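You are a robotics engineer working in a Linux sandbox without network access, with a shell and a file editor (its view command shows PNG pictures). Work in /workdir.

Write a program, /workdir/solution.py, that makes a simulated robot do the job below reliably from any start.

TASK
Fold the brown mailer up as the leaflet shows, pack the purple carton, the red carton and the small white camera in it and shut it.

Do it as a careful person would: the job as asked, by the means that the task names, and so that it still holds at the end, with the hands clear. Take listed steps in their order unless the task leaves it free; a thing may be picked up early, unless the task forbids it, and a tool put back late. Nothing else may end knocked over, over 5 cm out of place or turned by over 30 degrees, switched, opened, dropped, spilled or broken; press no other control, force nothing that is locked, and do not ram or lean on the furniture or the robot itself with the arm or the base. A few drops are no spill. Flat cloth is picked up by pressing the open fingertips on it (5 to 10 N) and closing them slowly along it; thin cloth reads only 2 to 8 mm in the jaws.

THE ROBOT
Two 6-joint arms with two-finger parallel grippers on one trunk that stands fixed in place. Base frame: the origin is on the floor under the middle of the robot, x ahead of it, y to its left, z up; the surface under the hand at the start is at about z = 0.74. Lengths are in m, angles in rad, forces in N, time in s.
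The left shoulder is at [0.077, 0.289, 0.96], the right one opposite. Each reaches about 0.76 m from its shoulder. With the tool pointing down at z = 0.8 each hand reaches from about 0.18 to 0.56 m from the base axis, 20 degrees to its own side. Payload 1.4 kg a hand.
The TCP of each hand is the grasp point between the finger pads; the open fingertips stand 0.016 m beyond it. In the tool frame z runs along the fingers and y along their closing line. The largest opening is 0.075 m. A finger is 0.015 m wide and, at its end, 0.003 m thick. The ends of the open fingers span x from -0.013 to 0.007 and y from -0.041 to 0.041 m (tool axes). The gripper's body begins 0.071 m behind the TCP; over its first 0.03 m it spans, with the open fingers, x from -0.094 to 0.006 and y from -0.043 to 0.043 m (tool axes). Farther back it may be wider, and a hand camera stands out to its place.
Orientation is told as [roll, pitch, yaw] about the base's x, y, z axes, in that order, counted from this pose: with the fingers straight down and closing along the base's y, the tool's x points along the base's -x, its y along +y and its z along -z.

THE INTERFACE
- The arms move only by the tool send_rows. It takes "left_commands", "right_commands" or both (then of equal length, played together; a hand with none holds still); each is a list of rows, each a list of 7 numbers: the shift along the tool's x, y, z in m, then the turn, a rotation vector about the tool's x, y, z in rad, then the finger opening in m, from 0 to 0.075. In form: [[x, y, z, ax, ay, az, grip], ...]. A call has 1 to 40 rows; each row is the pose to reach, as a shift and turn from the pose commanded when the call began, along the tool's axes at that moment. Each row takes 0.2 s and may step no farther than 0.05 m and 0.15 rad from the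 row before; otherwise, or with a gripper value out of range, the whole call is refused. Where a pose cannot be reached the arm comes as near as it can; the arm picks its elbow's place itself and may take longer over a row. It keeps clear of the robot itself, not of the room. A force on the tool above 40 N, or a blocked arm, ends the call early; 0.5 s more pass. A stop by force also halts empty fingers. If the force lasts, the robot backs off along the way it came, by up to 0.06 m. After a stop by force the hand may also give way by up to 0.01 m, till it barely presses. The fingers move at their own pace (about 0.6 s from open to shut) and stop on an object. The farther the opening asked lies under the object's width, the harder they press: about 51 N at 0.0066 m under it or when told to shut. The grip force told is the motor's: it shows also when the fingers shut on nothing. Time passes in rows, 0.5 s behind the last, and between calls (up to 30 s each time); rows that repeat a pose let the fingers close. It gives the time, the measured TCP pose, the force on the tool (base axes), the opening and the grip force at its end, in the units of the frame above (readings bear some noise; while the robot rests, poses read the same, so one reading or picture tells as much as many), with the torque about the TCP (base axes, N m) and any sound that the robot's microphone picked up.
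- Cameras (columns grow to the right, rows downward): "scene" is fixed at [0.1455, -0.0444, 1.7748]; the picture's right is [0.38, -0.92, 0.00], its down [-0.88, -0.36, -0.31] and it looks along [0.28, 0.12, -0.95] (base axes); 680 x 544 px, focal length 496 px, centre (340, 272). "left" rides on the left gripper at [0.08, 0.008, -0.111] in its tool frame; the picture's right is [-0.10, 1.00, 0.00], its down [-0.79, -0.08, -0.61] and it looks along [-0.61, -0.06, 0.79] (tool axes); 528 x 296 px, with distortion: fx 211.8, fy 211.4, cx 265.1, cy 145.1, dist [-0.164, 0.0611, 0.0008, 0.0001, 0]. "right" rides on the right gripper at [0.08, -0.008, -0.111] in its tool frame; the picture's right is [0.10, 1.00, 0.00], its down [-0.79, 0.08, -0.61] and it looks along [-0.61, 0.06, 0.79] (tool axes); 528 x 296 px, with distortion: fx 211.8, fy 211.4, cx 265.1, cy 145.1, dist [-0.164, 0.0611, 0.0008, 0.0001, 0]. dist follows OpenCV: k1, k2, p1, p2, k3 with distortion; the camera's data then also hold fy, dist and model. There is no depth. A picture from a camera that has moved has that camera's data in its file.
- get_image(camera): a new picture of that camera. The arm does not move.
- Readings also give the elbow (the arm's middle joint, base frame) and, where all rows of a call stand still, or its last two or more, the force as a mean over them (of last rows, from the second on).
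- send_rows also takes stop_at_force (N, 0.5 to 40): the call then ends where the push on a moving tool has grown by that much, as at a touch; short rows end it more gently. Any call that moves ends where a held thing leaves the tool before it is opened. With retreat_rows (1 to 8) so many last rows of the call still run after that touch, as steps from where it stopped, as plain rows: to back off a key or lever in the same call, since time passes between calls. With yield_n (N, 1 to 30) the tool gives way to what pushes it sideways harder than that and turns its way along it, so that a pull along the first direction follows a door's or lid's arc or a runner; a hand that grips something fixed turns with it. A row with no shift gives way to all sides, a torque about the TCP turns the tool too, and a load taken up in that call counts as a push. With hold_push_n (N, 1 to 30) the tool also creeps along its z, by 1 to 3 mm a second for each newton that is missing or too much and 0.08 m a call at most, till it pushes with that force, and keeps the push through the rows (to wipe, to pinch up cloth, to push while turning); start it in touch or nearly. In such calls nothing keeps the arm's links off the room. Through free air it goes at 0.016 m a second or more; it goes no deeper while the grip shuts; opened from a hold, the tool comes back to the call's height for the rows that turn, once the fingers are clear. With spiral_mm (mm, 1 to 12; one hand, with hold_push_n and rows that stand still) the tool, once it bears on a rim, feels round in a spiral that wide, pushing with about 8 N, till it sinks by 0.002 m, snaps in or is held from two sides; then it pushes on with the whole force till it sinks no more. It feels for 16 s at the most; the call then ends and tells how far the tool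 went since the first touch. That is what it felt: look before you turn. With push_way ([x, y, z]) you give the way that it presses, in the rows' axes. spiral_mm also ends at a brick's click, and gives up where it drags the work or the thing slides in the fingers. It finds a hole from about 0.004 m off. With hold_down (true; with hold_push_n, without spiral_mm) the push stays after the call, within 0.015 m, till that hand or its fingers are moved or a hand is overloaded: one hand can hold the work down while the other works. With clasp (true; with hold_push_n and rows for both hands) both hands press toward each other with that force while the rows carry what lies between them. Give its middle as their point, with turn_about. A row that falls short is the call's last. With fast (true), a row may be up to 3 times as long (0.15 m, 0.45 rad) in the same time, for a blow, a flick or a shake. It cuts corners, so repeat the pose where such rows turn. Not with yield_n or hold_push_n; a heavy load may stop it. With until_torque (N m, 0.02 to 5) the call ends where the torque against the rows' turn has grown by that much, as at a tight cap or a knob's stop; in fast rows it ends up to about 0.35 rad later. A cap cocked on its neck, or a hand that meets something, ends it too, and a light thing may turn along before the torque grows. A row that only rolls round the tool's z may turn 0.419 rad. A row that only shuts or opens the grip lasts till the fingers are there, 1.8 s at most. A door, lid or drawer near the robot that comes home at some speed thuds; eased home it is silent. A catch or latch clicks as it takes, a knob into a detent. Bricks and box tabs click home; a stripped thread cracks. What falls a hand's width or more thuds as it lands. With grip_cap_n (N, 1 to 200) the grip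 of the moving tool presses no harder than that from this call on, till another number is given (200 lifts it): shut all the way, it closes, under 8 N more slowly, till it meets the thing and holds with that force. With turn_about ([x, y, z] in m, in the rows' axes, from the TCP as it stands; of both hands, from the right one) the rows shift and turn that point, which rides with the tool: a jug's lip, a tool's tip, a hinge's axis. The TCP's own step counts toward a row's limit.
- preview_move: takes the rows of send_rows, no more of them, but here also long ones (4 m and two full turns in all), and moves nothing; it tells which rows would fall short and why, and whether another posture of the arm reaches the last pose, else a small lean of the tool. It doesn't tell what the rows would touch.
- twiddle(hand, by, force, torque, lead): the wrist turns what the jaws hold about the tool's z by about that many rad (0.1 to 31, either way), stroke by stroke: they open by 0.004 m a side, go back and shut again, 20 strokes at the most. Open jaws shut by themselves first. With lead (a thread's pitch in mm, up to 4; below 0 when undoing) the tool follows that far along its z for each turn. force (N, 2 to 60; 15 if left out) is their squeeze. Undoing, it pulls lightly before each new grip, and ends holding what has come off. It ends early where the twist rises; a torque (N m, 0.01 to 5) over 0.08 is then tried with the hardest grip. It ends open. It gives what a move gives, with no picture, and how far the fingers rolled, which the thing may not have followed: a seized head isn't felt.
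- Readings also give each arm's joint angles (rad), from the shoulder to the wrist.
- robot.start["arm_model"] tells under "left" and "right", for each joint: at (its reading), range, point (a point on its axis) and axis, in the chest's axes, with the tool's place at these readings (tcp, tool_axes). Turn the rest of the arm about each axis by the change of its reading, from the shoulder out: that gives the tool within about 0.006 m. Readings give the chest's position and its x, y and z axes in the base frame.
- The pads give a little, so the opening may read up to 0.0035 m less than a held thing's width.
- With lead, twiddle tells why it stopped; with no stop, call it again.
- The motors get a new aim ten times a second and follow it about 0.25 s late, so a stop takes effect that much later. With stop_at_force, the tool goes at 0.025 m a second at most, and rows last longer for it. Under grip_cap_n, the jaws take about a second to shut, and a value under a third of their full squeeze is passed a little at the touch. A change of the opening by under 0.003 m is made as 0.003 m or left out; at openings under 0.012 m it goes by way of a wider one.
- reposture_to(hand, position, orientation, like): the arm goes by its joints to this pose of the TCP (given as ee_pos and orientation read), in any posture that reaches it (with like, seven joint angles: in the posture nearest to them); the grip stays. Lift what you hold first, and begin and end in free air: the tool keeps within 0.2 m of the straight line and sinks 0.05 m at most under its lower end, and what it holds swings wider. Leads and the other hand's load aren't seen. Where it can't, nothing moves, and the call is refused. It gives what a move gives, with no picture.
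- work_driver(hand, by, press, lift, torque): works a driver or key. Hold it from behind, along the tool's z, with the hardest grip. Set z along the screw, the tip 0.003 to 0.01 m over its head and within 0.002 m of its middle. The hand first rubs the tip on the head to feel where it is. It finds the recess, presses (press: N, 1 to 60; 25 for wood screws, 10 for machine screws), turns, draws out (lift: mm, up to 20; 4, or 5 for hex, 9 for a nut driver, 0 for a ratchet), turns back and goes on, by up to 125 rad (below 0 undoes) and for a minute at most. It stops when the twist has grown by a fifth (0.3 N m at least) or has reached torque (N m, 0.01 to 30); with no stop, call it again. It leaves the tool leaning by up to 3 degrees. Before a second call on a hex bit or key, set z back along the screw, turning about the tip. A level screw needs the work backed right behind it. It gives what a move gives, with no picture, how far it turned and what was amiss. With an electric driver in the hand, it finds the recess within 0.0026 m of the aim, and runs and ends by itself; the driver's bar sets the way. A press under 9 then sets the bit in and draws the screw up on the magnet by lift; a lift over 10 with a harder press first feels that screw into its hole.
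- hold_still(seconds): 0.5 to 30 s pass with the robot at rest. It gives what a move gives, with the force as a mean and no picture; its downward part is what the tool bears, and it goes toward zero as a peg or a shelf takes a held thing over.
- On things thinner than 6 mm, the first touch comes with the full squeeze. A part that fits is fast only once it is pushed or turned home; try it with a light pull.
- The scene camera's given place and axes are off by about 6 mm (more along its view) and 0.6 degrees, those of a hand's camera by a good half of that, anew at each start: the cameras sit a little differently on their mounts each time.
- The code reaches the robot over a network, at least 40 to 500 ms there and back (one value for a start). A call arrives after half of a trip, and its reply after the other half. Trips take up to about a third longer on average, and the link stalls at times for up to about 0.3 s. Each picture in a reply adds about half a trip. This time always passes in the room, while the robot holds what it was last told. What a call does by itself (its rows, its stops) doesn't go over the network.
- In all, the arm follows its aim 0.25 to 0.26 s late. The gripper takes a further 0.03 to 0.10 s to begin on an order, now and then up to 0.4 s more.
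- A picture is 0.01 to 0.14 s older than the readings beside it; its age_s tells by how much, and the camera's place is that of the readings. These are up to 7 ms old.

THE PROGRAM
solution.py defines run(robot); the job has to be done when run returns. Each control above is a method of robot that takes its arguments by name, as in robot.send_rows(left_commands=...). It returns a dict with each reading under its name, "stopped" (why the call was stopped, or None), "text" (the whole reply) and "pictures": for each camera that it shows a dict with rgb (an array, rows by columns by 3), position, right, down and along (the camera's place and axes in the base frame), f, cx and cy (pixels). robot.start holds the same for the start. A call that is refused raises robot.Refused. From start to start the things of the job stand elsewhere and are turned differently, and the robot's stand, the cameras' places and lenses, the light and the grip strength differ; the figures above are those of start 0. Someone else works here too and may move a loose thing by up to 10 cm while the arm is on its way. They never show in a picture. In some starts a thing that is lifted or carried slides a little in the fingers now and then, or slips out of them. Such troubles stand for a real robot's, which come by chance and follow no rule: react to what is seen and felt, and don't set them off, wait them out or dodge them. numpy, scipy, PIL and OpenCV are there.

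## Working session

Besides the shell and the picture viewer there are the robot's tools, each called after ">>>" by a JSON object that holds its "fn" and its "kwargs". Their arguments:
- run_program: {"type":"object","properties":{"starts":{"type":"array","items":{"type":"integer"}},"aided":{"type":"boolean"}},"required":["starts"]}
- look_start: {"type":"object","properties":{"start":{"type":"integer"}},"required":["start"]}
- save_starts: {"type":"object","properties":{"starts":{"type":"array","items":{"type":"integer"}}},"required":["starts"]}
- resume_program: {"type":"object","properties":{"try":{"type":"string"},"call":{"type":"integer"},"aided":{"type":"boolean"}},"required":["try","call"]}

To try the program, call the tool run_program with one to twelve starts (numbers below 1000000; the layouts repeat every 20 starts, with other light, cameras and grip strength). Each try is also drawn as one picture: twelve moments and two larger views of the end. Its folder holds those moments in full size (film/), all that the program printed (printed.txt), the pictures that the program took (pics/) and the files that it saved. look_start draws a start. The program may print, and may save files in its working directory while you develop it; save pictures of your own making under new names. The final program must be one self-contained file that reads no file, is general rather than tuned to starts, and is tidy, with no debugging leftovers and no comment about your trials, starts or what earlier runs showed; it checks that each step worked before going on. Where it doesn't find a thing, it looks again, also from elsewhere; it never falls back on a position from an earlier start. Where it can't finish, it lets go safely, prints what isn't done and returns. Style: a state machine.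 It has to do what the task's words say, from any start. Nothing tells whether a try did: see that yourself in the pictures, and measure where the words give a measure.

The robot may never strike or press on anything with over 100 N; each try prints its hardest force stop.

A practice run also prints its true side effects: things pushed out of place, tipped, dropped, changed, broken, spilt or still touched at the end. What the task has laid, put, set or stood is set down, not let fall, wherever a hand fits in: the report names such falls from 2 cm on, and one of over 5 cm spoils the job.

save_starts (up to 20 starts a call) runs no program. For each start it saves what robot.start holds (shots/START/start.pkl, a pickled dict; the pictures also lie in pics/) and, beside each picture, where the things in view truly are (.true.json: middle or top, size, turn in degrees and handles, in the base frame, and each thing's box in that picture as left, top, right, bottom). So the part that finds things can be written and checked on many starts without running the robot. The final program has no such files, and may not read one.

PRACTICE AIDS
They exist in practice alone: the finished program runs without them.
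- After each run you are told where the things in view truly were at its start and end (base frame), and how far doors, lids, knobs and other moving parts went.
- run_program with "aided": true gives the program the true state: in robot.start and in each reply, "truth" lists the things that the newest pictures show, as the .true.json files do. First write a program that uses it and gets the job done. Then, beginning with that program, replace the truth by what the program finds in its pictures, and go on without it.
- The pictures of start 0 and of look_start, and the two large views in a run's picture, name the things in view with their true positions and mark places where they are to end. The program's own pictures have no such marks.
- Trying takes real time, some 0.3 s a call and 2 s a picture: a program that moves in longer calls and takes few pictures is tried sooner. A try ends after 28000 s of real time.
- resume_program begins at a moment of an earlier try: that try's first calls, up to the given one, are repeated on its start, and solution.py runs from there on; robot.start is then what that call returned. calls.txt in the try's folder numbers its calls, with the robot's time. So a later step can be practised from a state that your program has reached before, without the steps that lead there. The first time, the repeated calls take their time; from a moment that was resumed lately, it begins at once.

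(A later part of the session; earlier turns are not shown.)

```bash
cd /workdir && ls src dev && wc -l src/*.py
```

```text
dev:
dbg.py
e1.py
e10.py
e11.py
e12.py
e13.py
e14.py
e15.py
e16.py
e17.py
e18.py
e19.py
e2.py
e20.py
e21.py
e22.py
e3.py
e4.py
e5.py
e6.py
e7.py
e8.py
e9.py
fitflat.py
layouts.py
lib0.py
lib1.py
mailer.py
mk.sh
mont.py
q.sh
r1.py
r2.py
r3.py
r4.py
rep.py
st.py
vis.py

src:
a_base.py
b_arms.py
c_model.py
d_calib.py
e_cell.py
f_steps.py
  111 src/a_base.py
  140 src/b_arms.py
   57 src/c_model.py
  195 src/d_calib.py
   82 src/e_cell.py
  294 src/f_steps.py
  879 total
```

```bash
cd /workdir && cat src/a_base.py src/b_arms.py src/c_model.py
```

```text
from typing import NamedTuple, Sequence

import cv2
import numpy as np
from scipy.ndimage import map_coordinates
from scipy.optimize import least_squares
from scipy.spatial.transform import Rotation

DEG = np.pi / 180
MM = 0.001
TABLE = 0.74
SIDES = {"left": 1, "right": -1}
DOWN = np.diag([-1.0, 1.0, -1.0])       # tool axes with the fingers straight down
JOINTS = [0, 1, 3, 4, 5, 6]             # the readings list a dummy joint at index 2


class Trouble(Exception):
    """A step did not work out."""


# ---------------------------------------------------------------- geometry

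def rot(vector):
    return cv2.Rodrigues(np.asarray(vector, float))[0]


def rotvec(matrix):
    return Rotation.from_matrix(matrix).as_rotvec()


def rot_z(angle):
    return rot([0, 0, angle])


def unit(vector):
    vector = np.asarray(vector, float)
    return vector / np.linalg.norm(vector)


def pose(position=(0, 0, 0), axes=np.eye(3)):
    matrix = np.eye(4)
    matrix[:3, :3], matrix[:3, 3] = axes, position
    return matrix


def nudge(six):
    """The pose made of a shift and a rotation vector."""
    return pose(six[:3], rot(six[3:]))


def gap(a, b):
    """Shift and turn from pose a to pose b, in a's axes."""
    return np.r_[a[:3, :3].T @ (b[:3, 3] - a[:3, 3]), rotvec(a[:3, :3].T @ b[:3, :3])]


def inverse(a):
    return pose(-a[:3, :3].T @ a[:3, 3], a[:3, :3].T)


def carry(a, points):
    return np.asarray(points, float) @ a[:3, :3].T + a[:3, 3]


def read_pose(reply, side):
    axes = Rotation.from_euler("xyz", reply[side + "_orientation"]).as_matrix() @ DOWN
    return pose(reply[side + "_ee_pos"], axes)


class Chain:
    """Kinematics of one arm."""

    def __init__(self, model, chest):
        self.at = np.array(model["at"])[JOINTS]
        self.range = np.array(model["range"])[JOINTS]
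        self.points = np.array(model["point"])[JOINTS] + chest
        self.axes = np.array([unit(model["axis"][j]) for j in JOINTS])
        u, _, v = np.linalg.svd(np.array(model["tool_axes"]).T)
        self.tool = pose(np.array(model["tcp"]) + chest, u @ v)

    def links(self, q):
        frame, frames = np.eye(4), []
        for point, axis, angle in zip(self.points, self.axes, q - self.at):
            turn = rot(axis * angle)
            frame = frame @ pose(point - turn @ point, turn)
            frames.append(frame)
        return np.array(frames)

    def forward(self, q):
        return self.links(q)[-1] @ self.tool

    def jacobian(self, q):
        frames = self.links(q)
        tool = frames[-1] @ self.tool
        axes = np.einsum("nij,nj->ni", frames[:, :3, :3], self.axes)
        points = np.einsum("nij,nj->ni", frames[:, :3, :3], self.points) + frames[:, :3, 3]
        return tool, np.vstack([np.cross(axes, tool[:3, 3] - points).T, axes.T])

    def solve(self, target, q):
        """Joint angles for a tool pose, found from q on; None if there are none."""
        q = np.array(q, float)
        for _ in range(60):
            tool, jac = self.jacobian(q)
            error = np.r_[target[:3, 3] - tool[:3, 3], tool[:3, :3] @ gap(tool, target)[3:]]
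            if np.linalg.norm(error) < 1e-4:
                return q
            step = np.linalg.solve(jac.T @ jac + 1e-5 * np.eye(6), jac.T @ error)
            q += step * min(1, 0.4 / np.abs(step).max())
        return None

    def margin(self, q):
        return np.minimum(q - self.range[:, 0], self.range[:, 1] - q).min()


# ---------------------------------------------------------------- arms

FRICTION = np.array([0.005, 0.014, 0.010, 0.008, 0.008, 0.009])     # a motor trails its command by this
PLAY = np.array([0.0026, 0.0005, 0.0007, 0.0019, 0.0024, 0.0017])   # and the joint its motor by this
STIFFNESS = np.array([80, 80, 80, 10, 10, 10]) / 1.1                # of the joints, in N m per rad


class Hand:
    """One arm, with what is known of the errors in its readings and of its friction."""

    def __init__(self, side, start):
        self.side, self.sign = side, SIDES[side]
        self.chain = Chain(start["arm_model"][side], np.array([0, 0, 0.96]))
        self.offset = np.zeros(6)       # true joint angles less their readings
        self.mount = np.zeros(6)        # error of the camera's given place
        self.heading = np.zeros(6)      # the way each joint last moved
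        self.grip = 0.075
        self.push = np.zeros(6)         # the force and torque that the tool is told to exert
        self.read(start)
        self.command, self.aim = self.told, self.joints

    def read(self, reply):
        self.told = read_pose(reply, self.side)
        self.joints = np.array(reply[self.side + "_joint angles"])[JOINTS]
        self.force = np.array(reply[self.side + "_ft_force"])
        self.width = reply[self.side + "_grip_width"]

    def restart(self):
        """The command is now where the hand stands."""
        self.command, self.aim, self.heading, self.push = self.told, self.joints, np.zeros(6), np.zeros(6)

    def bend(self, joints, heading):
        """What play, and the hand's weight on the wrist, add to the motors' angles."""
        frames = self.chain.links(joints)
        weight_at = 0.55 * carry(frames[4], self.chain.points[5]) + 0.45 * carry(frames[5] @ self.chain.tool, [-0.03, 0, -0.1])
        lever = weight_at - carry(frames[3], self.chain.points[3])
        torque = np.cross(lever, [0, 0, -15.0]) @ frames[3, :3, :3] @ self.chain.axes[3]
        return np.array([0, 0, 0, 0.011 * torque, 0, 0]) - PLAY * heading

    def true(self, joints, heading):
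        return self.chain.forward(joints + self.bend(joints, heading) + self.offset)

    @property
    def pose(self):
        return self.true(self.joints, self.heading)

    @property
    def goal(self):
        return self.true(self.aim, self.heading)

    def plan(self, targets):
        """Joint aims and commands for way points; a command leads its aim by the friction and the push."""
        heading, steps = self.heading, []
        before = self.aim + self.bend(self.aim, heading) + self.offset
        for target, opening, push in targets:
            q = self.chain.solve(target, before)
            if q is None or self.chain.margin(q - self.offset) < 0.04:
                raise Trouble(f"the {self.side} hand cannot reach {target[:3, 3].round(3)}")
            heading = np.clip(heading + (q - before) / 0.002, -1, 1)
            aim, before = q - self.offset - self.bend(q, heading), q
            torque = self.chain.jacobian(q)[1].T @ push
            steps.append((aim, heading, self.chain.forward(aim + FRICTION * heading + torque / STIFFNESS), opening, push))
        return steps


class Arms:
    """Moves the hands along true poses in the base frame."""

    def __init__(self, robot):
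        self.robot = robot
        self.hands = {side: Hand(side, robot.start) for side in SIDES}
        self.reply = robot.start

    def take(self, reply):
        self.reply = reply
        for hand in self.hands.values():
            hand.read(reply)
        return reply

    def anchor(self, hand):
        """Make the commanded pose a known one. The hand must be in free air."""
        here = hand.told
        angles = Rotation.from_matrix(here[:3, :3] @ DOWN).as_euler("xyz")
        self.take(self.robot.reposture_to(hand=hand.side, position=here[:3, 3].tolist(), orientation=angles.tolist()))
        hand.restart()
        hand.command = here

    def move(self, paths, speed=0.2, rest=0, tries=3, **options):
        """paths: hand -> list of (pose, opening, push). Returns why the move was stopped, or None."""
        legs = max(len(path) for path in paths.values())
        last = {hand: (hand.goal, hand.grip, hand.push) for hand in paths}
        rows = {hand: [] for hand in paths}
        for leg in range(legs):
            ends = {hand: path[min(leg, len(path) - 1)] for hand, path in paths.items()}
            spans = {hand: gap(last[hand][0], ends[hand][0]) for hand in paths}
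            count = max(max(np.linalg.norm(span[:3]) / (0.2 * speed), np.linalg.norm(span[3:]) / min(0.13, 1.5 * speed))
                        for span in spans.values())
            count = max(count, *(np.linalg.norm(ends[hand][2] - last[hand][2]) / 4 for hand in paths))
            count = max(1, int(np.ceil(count - 0.02)))
            for hand, span in spans.items():
                start, opening, push = last[hand]
                rows[hand] += [(start @ nudge(span * f), opening + f * (ends[hand][1] - opening), push + f * (ends[hand][2] - push))
                               for f in np.arange(1, count + 1) / count]
            last = ends
        plans = self.within_limits({hand: hand.plan(path) for hand, path in rows.items()})
        plans = {hand: plan + plan[-1:] * rest for hand, plan in plans.items()}
        for first in range(0, len(next(iter(plans.values()))), 40):
            commands = {}
            for hand, plan in plans.items():
                part = plan[first:first + 40]
                commands[hand.side + "_commands"] = [[*gap(hand.command, step[2]).tolist(), float(np.clip(step[3], 0, 0.075))]
                                                     for step in part]
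                hand.aim, hand.heading, hand.command, hand.grip, hand.push = part[-1]
            reply = self.take(self.robot.send_rows(**commands, **options))
            stopped = reply["stopped"] or next((f"{key}: {reply[key]}" for key in reply if "out of reach" in key), None)
            if stopped:
                for hand in self.hands.values() if reply["stopped"] else plans:
                    hand.restart()
                if "left the tool" in stopped and tries > 1:       # card that gives way in the jaws is taken for a loss
                    return self.move({hand: path[-1:] for hand, path in paths.items()}, speed, rest, tries - 1, **options)
                return stopped
        return None

    def look(self, camera):
        return View(self.robot.get_image(camera=camera)["pictures"][camera], self.hands.get(camera))

    @staticmethod
    def within_limits(plans):
        """Split the rows that step farther than a row may."""
        result = {hand: [] for hand in plans}
        before = {hand: hand.command for hand in plans}
        for steps in zip(*plans.values()):
            spans = [gap(before[hand], step[2]) for hand, step in zip(plans, steps)]
            count = 1 + int(max(max(np.linalg.norm(s[:3]) / 0.049, np.linalg.norm(s[3:]) / 0.148) for s in spans))
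            for hand, (aim, heading, command, *others), span in zip(plans, steps, spans):
                result[hand] += [(aim, heading, before[hand] @ nudge(span * (i + 1) / count), *others) for i in range(count)]
                before[hand] = command
        return result


# ---------------------------------------------------------------- the mailer

CARD = 2.6      # thickness; the mailer's measures are in mm


def corner(centre, radius, first, last):
    return [(centre[0] + radius * np.cos(a), centre[1] + radius * np.sin(a)) for a in np.radians(np.linspace(first, last, 5))]


def cut_panels():
    """The flat blank: u runs towards the lid, v to the left.

    Each panel has its parent, a point and the axis of its crease, and an outline that starts with the crease.
    """
    panels = {
        "base": (None, (0, 0), (0, 0), [(-61.5, -103.5), (61.5, -103.5), (61.5, 103.5), (-61.5, 103.5)]),
        "front": ("base", (-61.5, 0), (0, 1),
                  [(-61.5, -99.7), (-61.5, 99.7), (-132, 99.7), *corner((-132, 0), 10, 90, -90), (-132, -99.7)]),
        "back": ("base", (61.5, 0), (0, -1), [(61.5, 99.7), (61.5, -99.7), (132.5, -99.7), (132.5, 99.7)]),
        "lid": ("back", (132.5, 0), (0, -1), [(132.5, 92), (132.5, -92), (252, -92), (252, 92)]),
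        "tuck": ("lid", (252, 0), (0, -1),
                 [(252, 88), (252, -88), *corner((297, -68), 20, -90, 0), *corner((297, 68), 20, 0, 90)]),
    }
    for side, sign in SIDES.items():
        for name, parent, crease, outline in [
            ("front ear", "front", 99.7, [(-130.5, 99.7), (-64.5, 99.7), (-64.5, 156), (-116, 156), (-130.5, 130)]),
            ("back ear", "back", 99.7, [(64.5, 99.7), (130.5, 99.7), (130.5, 130), (116, 156), (64.5, 156)]),
            ("outer", "base", 103.5, [(-61.5, 103.5), (61.5, 103.5), (61.5, 174.5), (-61.5, 174.5)]),
            ("top", side + " outer", 174.5, [(-58, 174.5), (58, 174.5), (58, 181.5), (-58, 181.5)]),
            ("inner", side + " top", 181.5, [(-58, 181.5), (58, 181.5), (56, 250), (-56, 250)]),
            ("wing", "lid", 92, [(134, 92), (245, 92), (225, 153), (187, 153), (168, 143), (152, 128), (140, 111)]),
        ]:
            outline = [(u, sign * v) for u, v in outline]
            if sign < 0:
                outline = outline[1::-1] + outline[:1:-1]
            panels[f"{side} {name}"] = (parent, (0, sign * crease), (sign, 0), outline)
    return {name: (parent, np.array([*point, CARD / 2]) * MM, np.array([*axis, 0.0]), np.array(outline) * MM)
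            for name, (parent, point, axis, outline) in panels.items()}


PANELS = cut_panels()


def panel_frames(base, angles):
    """For each panel, the pose that takes it from its place in the flat blank to the base frame."""
    frames = {"base": base}
    for name, (parent, point, axis, _) in PANELS.items():
        if parent:
            turn = rot(axis * angles.get(name, 0.0) * DEG)
            frames[name] = frames[parent] @ pose(point - turn @ point, turn)
    return frames


def on_table(x, y, yaw):
    return pose([x, y, TABLE], rot_z(yaw))
```

```bash
cd /workdir && cat src/e_cell.py src/f_steps.py
```

```text
# ---------------------------------------------------------------- the work place

def tool_axes(sign, ahead, inward, yaw):
    """Fingers turned by yaw about the vertical, then tilted to point ahead and inward; mirrored if sign is -1."""
    return rot(np.array([-sign * inward, -ahead, 0]) * DEG) @ rot_z(sign * yaw * DEG) @ DOWN


class Way(NamedTuple):
    """A way point, told for the left side in mm, degrees and N."""

    tip: Sequence                   # the middle between the fingertips, or the end of one finger's pad
    angles: Sequence                # ahead, inward, yaw
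    opening: float = 0
    finger: int = 0                 # 1 or -1: which finger the tip is
    push: Sequence = (0, 0, 0)
    grip: float = None              # the opening asked for, where the jaws are to squeeze
    bear: Sequence = (0, 0, 0)      # where the push is to act, from the tip

    def up(self, height):
        return self._replace(tip=np.add(self.tip, (0, 0, height)))

    def within(self, frame, sign):
        """Tool pose, opening and wrench in the base frame."""
        axes = tool_axes(sign, *self.angles)
        lever = axes @ [0, sign * self.finger * self.opening / 2, 16] * MM
        point, force, bear = np.array([self.tip, self.push, self.bear], float) * [1, sign, 1]
        wrench = np.array([force, np.cross(lever + bear * MM, force)]) @ frame[:3, :3].T
        return frame @ pose(point * MM - lever, axes), (self.opening if self.grip is None else self.grip) * MM, wrench.ravel()


def stance(frame, sign, *way):
    return Way(*way).within(frame, sign)


ROOM = on_table(0, 0, 0)
SURVEY = [((20, 130, 150), (0, 0, 0)), ((100, 140, 50), (0, 20, -70)), ((100, 140, 50), (0, 42, -70)),
          ((40, 120, 70), (11, 4, 45)), ((-10, 110, 90), (13, 15, -20))]


class Cell:
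    """The robot, the mailer and what is known of them."""

    def __init__(self, robot):
        self.arms = Arms(robot)
        self.left, self.right = self.arms.hands["left"], self.arms.hands["right"]
        self.both = (self.left, self.right)
        self.box = None
        self.angles = {}

    def survey(self):
        """Find the flat blank and calibrate the hands on it."""
        for hand in self.both:
            self.arms.anchor(hand)
        self.arms.move({hand: [stance(ROOM, hand.sign, (330, 130, 200), (0, 0, 0), 75)] for hand in self.both})
        sightings, frame = [], None
        for tip, angles in [(None, None)] + SURVEY:
            if tip:
                self.arms.move({hand: [stance(frame, hand.sign, tip, angles, 75)] for hand in self.both})
            views = [self.arms.look(hand.side) for hand in self.both]
            for view in views:
                guess = self.box if self.box is not None else search_blank(view)[0]
                place, spread, count = fit_to_blank(view, guess)
                if count > 90:
                    sightings.append((view, place, spread))
            if self.box is None:
                self.box = search_blank(views[0])[0]
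            self.box = calibrate(self.both, sightings, self.box)
            if frame is None:
                frame = on_table(0.33, np.clip(self.box[1, 3], -0.03, 0.08), 0)
        self.sightings = sightings

    def go(self, ways, speed=0.2, frame=None, **options):
        """Move hands along way points: tuples of stance()'s arguments, each told for the hand's own side."""
        frame = self.box if frame is None else frame
        frames = frame if isinstance(frame, dict) else dict.fromkeys(ways, frame)
        paths = {hand: [stance(frames[hand], hand.sign, *point) for point in points] for hand, points in ways.items()}
        return self.arms.move(paths, speed, **options)

    def note(self, tag):
        pass


# ---------------------------------------------------------------- folding

GRIP, LIGHT = 12, 5
PRESS = 22      # N with which one hand holds the mailer down
AHEAD, OUT, UP = np.eye(3)


def resistance(angle, length):
    """Torque in N mm that folds a crease of this length, in mm, to an angle."""
    return 1.4 * length * min(angle + 10, 0.44 * angle + 24) * DEG


def on_panel(name, point, **angles):
    """Where a point of the flat blank is once it is folded, in mm."""
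    frames = panel_frames(np.eye(4), {key.replace("_", " "): angle for key, angle in angles.items()})
    return carry(frames[name], np.array([*point, CARD / 2]) * MM) / MM


class Flap:
    """A flap that lies on the table, told for the left side; crease is the point of it next to the working finger."""

    def __init__(self, crease, outward, reach, length, aside):
        self.crease, self.outward = np.array([*crease, 0.0]), outward
        self.reach, self.length, self.aside = reach, length, aside
        self.finger = 1 if outward[1] else -1

    def along(self, angle):
        return self.outward * np.cos(angle * DEG) + UP * np.sin(angle * DEG)

    def onward(self, angle):
        return self.along(angle + 90)

    def spot(self, angle, radius, crease=None):
        """A point on the flap's outer face."""
        crease = self.crease + UP * CARD / 2 if crease is None else crease
        return crease + self.along(angle) * radius - self.onward(angle) * CARD / 2

    def tilt(self, lead, share=0):
        """The tool's angles with a pad facing the flap; lead tilts the fingertip towards the crease."""
        aside = np.interp(share, (0, 1), self.aside)
        return (aside, lead, 0) if self.finger > 0 else (lead, aside, -90)

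    def contact(self, angle, radius, force, crease=None):
        """Way point that bears on the flap: the pad under its edge at first, later the fingertip on its face."""
        share = min(1, angle / 100)
        lead = 10 + 18 * share
        under = self.spot(angle, self.reach, crease) - UP * min(16, 0.013 * self.reach * angle)
        tip = under + np.clip((angle - 45) / 40, 0, 1) * (self.spot(angle, radius, crease) - under)
        slope = min(90 - angle, lead + 22)
        push = self.along(180 - slope) * force / np.sin((slope + angle) * DEG)
        return Way(tip + 2 * UP, self.tilt(lead, min(1, 1.5 * share)), 60 - 38 * share, self.finger, push)


FRONT_WALL = Flap((-61.5, 55), -AHEAD, 70.5, 200, (12, 30))
BACK_EAR = Flap((90, 99.7), OUT, 56.3, 66, (20, 20))
INNER_WALL = Flap((-10, 181.5), OUT, 68.5, 116, (12, 22))


class Folder(Cell):
    def pin(self, hand, u, v, angles):
        """Hold the mailer's bottom down with the closed fingers."""
        self.go({hand: [((u, v + 40, 120), angles), ((u, v, 60), angles), ((u, v, 14), angles)]})
        self.press(hand, Way((u, v, 4), angles))

    def hover(self, hand, u=20, v=130, opening=0):
        return {hand: [((u, v, 130), (10, 15, 0), opening)]}

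    def press(self, hand, way):
        self.go({hand: [way]}, 0.06)
        self.hold(hand, way._replace(push=-PRESS * UP))

    def hold(self, hand, way):
        self.pinned, self.pinned_at = (hand, way), self.box
        self.go({hand: [way]}, 0.06)

    def unpin(self, *then):
        hand, hold = self.pinned
        eased = hold._replace(push=(0, 0, 0))
        self.go({hand: [eased, eased.up(25), *then]}, frame=self.pinned_at)

    def work(self, hand, points, speed, brace=0.55, **options):
        """Move one hand while the other, which holds the mailer, pushes back."""
        holder, hold = self.pinned
        counter = [hold._replace(push=np.add(hold.push, brace * np.multiply(Way(*point).push, (-1, 1, 0)))) for point in points]
        return self.go({hand: points, holder: counter}, speed, {hand: self.box, holder: self.pinned_at}, **options)

    def where(self, hand, finger=0):
        """Where a fingertip is on the mailer, told for the left side in mm."""
        return carry(inverse(self.box) @ hand.pose, [0, hand.sign * finger * hand.width / 2, 0.016]) / MM * [1, hand.sign, 1]

    def slide(self, target):
        """Draw the mailer over the table to a pose, with the fingertips of both hands."""
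        start, u = self.box, np.clip(350 - (self.box[0, 3] + target[0, 3]) / 2 / MM, -45, 50)
        touch = Way((u, 62, 4), (0, 28, 0), push=-7 * UP)
        self.go({hand: [touch._replace(push=(0, 0, 0)).up(height) for height in (70, 10)] for hand in self.both})
        self.go({hand: [touch._replace(push=(0, 0, 0)), touch] for hand in self.both}, 0.06)

        def fingertips():
            return np.array([carry(hand.pose, [0, 0, 0.016]) for hand in self.both])

        held = carry(inverse(start), fingertips())
        for _ in range(3):
            misses = carry(target, held) - fingertips()
            if np.linalg.norm(misses[:, :2], axis=1).max() < 0.005:
                break
            drags = [3.2 * miss / max(np.linalg.norm(miss), 0.008) @ target[:3, :3] * (1, hand.sign, 0) for hand, miss in zip(self.both, misses)]
            for frame in (self.box, target):
                self.go({hand: [touch._replace(push=touch.push + drag)] for hand, drag in zip(self.both, drags)}, 0.08, frame)
            (left, right), (from_left, from_right) = fingertips(), held
            yaw = np.arctan2(*(left - right)[1::-1]) - np.arctan2(*(from_left - from_right)[1::-1])
            self.box = on_table(*((left + right) / 2 - rot_z(yaw) @ held.mean(axis=0))[:2], yaw)
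        eased = [Way(self.where(hand), touch.angles) for hand in self.both]
        self.go({hand: [way._replace(push=touch.push), way, way.up(60)] for hand, way in zip(self.both, eased)}, 0.12)

    def abut(self, hand, flap, span, force):
        """Slide a pad over the table up to a flat flap's edge."""
        edge = flap.spot(0, flap.reach) + 2.5 * UP
        landing = Way(edge + 9 * flap.outward, flap.tilt(7), span, flap.finger)
        self.go({hand: [landing.up(40), landing.up(10)]})
        self.work(hand, [landing, landing._replace(push=-3 * UP)], 0.06)
        abutting = landing._replace(tip=edge, push=-3 * UP - force * flap.outward)
        self.work(hand, [abutting], 0.03)
        self.trace(hand, ['edge'], abutting, 0)
        return landing, abutting

    def flick(self, hand, flap):
        """Raise a small flat flap by the friction of a pad on its edge."""
        landing, abutting = self.abut(hand, flap, 50, 5)
        lifted = abutting._replace(tip=flap.spot(34, flap.reach) + 2 * UP, push=-4 * flap.along(24))
        self.work(hand, [lifted], 0.2)
        self.trace(hand, ['lifted'], lifted, 0)
        self.go({hand: [landing.up(36)]})

    def prise(self, hand, flap):
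        """Raise a flat flap: one finger stands at its crease, the other grips its edge and is rocked up."""
        span, shut = 75, 50
        pivot = flap.spot(0, flap.reach + 7 - span) + (CARD + 1.5) * UP

        def rocked(lead, press=0, grip=None):
            return Way(pivot, flap.tilt(lead), span if grip is None else span - 6, -flap.finger, -press * UP, grip)

        outside = Way(flap.spot(0, flap.reach + 7) + 2 * UP, flap.tilt(7), span, flap.finger)
        self.go({hand: [outside.up(40), outside.up(10)]})
        self.go({hand: [outside, outside._replace(push=-12 * UP)]}, 0.06)
        table = self.where(hand, flap.finger)[2]
        self.go({hand: [outside.up(4), rocked(-3).up(3), rocked(-3), rocked(-3, 18)]}, 0.06)
        touch = (self.where(hand, -flap.finger)[2] - table) / span / DEG + 0.4
        held = 0
        for _ in range(4):
            self.go({hand: [rocked(touch, 18)]}, 0.03)
            self.go({hand: [rocked(touch, 18)._replace(grip=shut)] + [rocked(touch - 1, 18)._replace(grip=shut)]}, grip_cap_n=12)
            width = hand.width / MM
            print('touch %.1f' % touch, self.tip(hand, flap.finger), self.tip(hand, -flap.finger), width, self.news())
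            if width < shut + 3:
                touch += 1.2
                self.go({hand: [rocked(-6)._replace(grip=shut).up(3), rocked(-6).up(5), rocked(-3), rocked(-3, 18)]})
                continue
            rock = -22 - 7 * held
            self.go({hand: [rocked(rock, 18, shut)]})
            held += hand.width / MM > shut + 3
            print('  rocked', self.tip(hand, flap.finger), self.tip(hand, -flap.finger), hand.width, self.news())
            free = [rocked(rock, 0, shut).up(1), rocked(rock).up(5), rocked(-8).up(6)]
            if held == 2:
                break
            pivot = pivot - flap.outward * np.clip(flap.reach - 1.5 - width, -3, 6)
            self.go({hand: free + [rocked(-4).up(3)]})
            self.go({hand: [rocked(-3), rocked(-3, 18)]}, 0.06)
        self.go({hand: [rocked(-29, 0, shut).up(1), rocked(-29).up(6), rocked(-20).up(16), rocked(0).up(45)]})
        return held > 0

    def get_under(self, hand, flap):
        outside = Way(flap.spot(0, flap.reach + 9), flap.tilt(9), 60, flap.finger)
        self.go({hand: [outside.up(45), outside.up(12)]})
        self.go({hand: [outside.up(2)]}, 0.04)

    def drive(self, hand, way, steps, speed=0.08, **options):
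        """Follow way(step, extra force), which gives a way point and its direction; the extra force makes up for lag."""
        extra = 0
        for first in range(0, len(steps), 2):
            points, directions = zip(*(way(step, extra) for step in steps[first:first + 2]))
            self.work(hand, points, speed, **options)
            lag = (points[-1].tip - self.where(hand, points[-1].finger)) @ directions[-1]
            extra = np.clip(extra + 0.15 * np.clip(lag, -10, 15), -2, 5)
            self.trace(hand, steps[first:first + 2], points[-1], extra)
        return lag

    def turn_over(self, hand, flap, last, force):
        """Fold a raised flap over to an angle, from which it springs back to about a right angle."""
        radius = flap.reach - 14

        def way(angle, extra):
            return flap.contact(angle, radius, resistance(angle, flap.length) / (radius + 4) + extra), flap.onward(angle)

        self.get_under(hand, flap)
        self.drive(hand, way, np.linspace(12, last, round(last / 28) * 2))
        self.work(hand, [flap.contact(last, radius, force)], 0.08, rest=12)
        self.note("over*")
        clear = flap.contact(70, radius, 0)
        self.work(hand, [flap.contact(angle, radius, 0) for angle in np.linspace(last, 70, 5)[1:]]
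                  + [clear._replace(tip=clear.tip + 8 * flap.outward + 40 * UP)], 0.14)

    def fold_front_ear(self, hand, wall=81):
        """Pinch a front ear from above and turn it right round, so that it springs back to about a right angle."""

        def hold(angle, opening, wall):
            return Way(on_panel("left front ear", (-110, 139), front=wall, left_front_ear=angle), (6, 0, min(64, 90 - angle)), opening)

        self.go({hand: [hold(0, 36, wall).up(60), hold(0, 36, wall)]})
        self.work(hand, [hold(20, 0, wall + 3)], 0.05, grip_cap_n=20, rest=1)
        self.trace(hand, ['grip'], hold(20, 0, wall + 3), 0)
        self.work(hand, [hold(angle, 0, 85) for angle in (*range(40, 161, 20), 168)], 0.2, rest=10)
        self.note("ear*")
        self.work(hand, [hold(angle, 0, 85) for angle in (130, 100)] + [hold(88, 24, 85), hold(88, 24, 85).up(55)], 0.2)

    def raise_back_wall(self, hand):
        """Pull the back wall up by its ear, and stay there to hold it. The ear ends turned out, clear of the front one."""

        def hold(angle, extra=0.0, opening=0):
            splay = np.interp(angle, (50, 88), (0, 15))
            point = on_panel("left back ear", (114, 143), back=angle, left_back_ear=90 - splay)
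            onward = np.cross(point - (61.5, point[1], CARD / 2), OUT)
            force = (resistance(angle, 200) + 100) / np.linalg.norm(onward) * (angle > 0) + extra
            slip = np.clip(angle - 45, 0, 50) / 50 * np.array([4, 0, -8])      # the ear pivots above the fingertips
            ahead = np.interp(angle, (0, 90), (10, 34))
            angles = (ahead * np.cos(splay * DEG), ahead * np.sin(splay * DEG), -splay)
            return Way(point + slip, angles, opening, 0, force * unit(onward)), unit(onward)

        self.go({hand: [hold(0, 0, 36)[0].up(70), hold(0, 0, 36)[0].up(2)]})
        self.work(hand, [hold(0)[0].up(2)], 0.1, grip_cap_n=GRIP, rest=1)
        self.trace(hand, ['gripped'], hold(0)[0], 0)
        self.drive(hand, hold, (8, 20, 35, 50, 65, 78, 88, 96))
        held = hold(96)[0]._replace(push=(1, 0, -12))
        self.work(hand, [held], 0.1, 0, rest=3)
        self.trace(hand, ['pressed'], held, 0)
        self.go({hand: [held]}, grip_cap_n=200, rest=1)
        return held

    def clamp_ears(self, hand):
        """Pinch both ears of one side at once and draw them down, which sets the front and back walls upright."""
        across = Way((-1, 98, 26), (22, 0, 0), 40)
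        self.go({hand: [across.up(90), across.up(12)]})
        self.go({hand: [across]}, 0.06)
        self.work(hand, [across._replace(opening=0)], 0.1, 0, grip_cap_n=LIGHT, rest=1)
        self.trace(hand, ['across'], across, 0)
        for tip, push in (((3, 99.7, 15), 8), ((6, 99.7, 4), 12), ((6, 99.7, 4), 17)):
            low = Way(tip, across.angles, push=(min(push * 0.33, 4), 0, -push))
            self.work(hand, [low], 0.05, 0, rest=1)
            self.trace(hand, ['down'], low, 0)
        self.work(hand, [low], 0.05, 0, grip_cap_n=200, rest=1)
        self.trace(hand, ['hard'], low, 0)
        return Way(self.where(hand), across.angles, push=(1, 0, -16))

    def leave_ear(self, hand, held):
        """Let go of the back ear, and turn it in again on the way out."""
        here = Way(self.where(hand), held.angles, 16)
        self.go({hand: [here, here._replace(tip=(24, 108, 54))]}, 0.1)
        self.go({hand: [((26, 93, 52), (30, 0, 0), 16), ((26, 98, 60), (30, 0, 0), 24), ((10, 100, 105), (30, 0, 0), 24)]}, 0.1)

    def roll_side(self, hand):
        """Raise a side flap, roll its inner wall over the ears and pinch it home."""
        flap, radius = INNER_WALL, 54
        u = flap.crease[0]

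        def crease(outer, roll):
            return np.array([u, 103.5, CARD / 2]) + 71 * flap.along(outer) + 7 * flap.along(outer + roll / 2)

        def lift(angle, extra):
            outer = np.interp(angle, (10, 25, 50, 105), (0, 6, 16, 60))
            return flap.contact(angle, 60, 0.5 + angle / 100 + extra, crease(outer, angle - outer)), flap.onward(angle)

        def straddle(angle, extra=0.0):
            """The inner fingertip bears on the inner wall; the outer one comes to back the outer wall."""
            outer, lead, opening, inward, down = (np.interp(angle, (43, 62, 96, 123, 145, 172, 200, 230, 270), row) for row in (
                (26, 40, 67, 85, 87, 88, 89, 90, 90), (33, 33, 33, 33, 33, 27, 17, 8, 0), (0, 0, 30, 55, 72, 70, 61, 42, 10),
                (0.5, 1.0, 1.6, 1.5, 1.0, 0.5, 0.5, 1.5, 2.7), (-0.5, -0.3, 0.2, 1.2, 2, 2.7, 3, 2.5, 0)))
            tip = flap.contact(angle, radius, 0, crease(outer, angle - outer)).tip + 3 * OUT * (angle < 130) - 2 * UP
            direction = flap.onward(min(angle, 190))
            return Way(tip, (22, lead, 0), opening, -1, -inward * OUT - down * UP + extra * direction), direction

        self.get_under(hand, flap)
        self.drive(hand, lift, np.linspace(12, 105, 8))
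        self.work(hand, [lift(angle, -1)[0] for angle in (80, 55)] + [((u, 245, z), (22, 15, 0), 45, 1) for z in (80, 112)], 0.14, grip_cap_n=200)
        self.note("raised*")
        self.work(hand, [((u, 243, 112), (22, 22, 0), opening) for opening in (20, 0)] + [((u, 240, 72), (22, 30, 0), 0)], 0.14)
        self.drive(hand, straddle, (45, 62, 80, 96, 110, 123, 135, 147, 160, 172))
        self.note("flat*")
        self.drive(hand, straddle, (186, 200, 215, 230))
        self.note("half*")
        for angle in (243, 252, 260, 266, 270):
            self.work(hand, [straddle(angle)[0]], 0.08)
            self.trace(hand, [angle], straddle(angle)[0], 0)
        self.note("down*")
```

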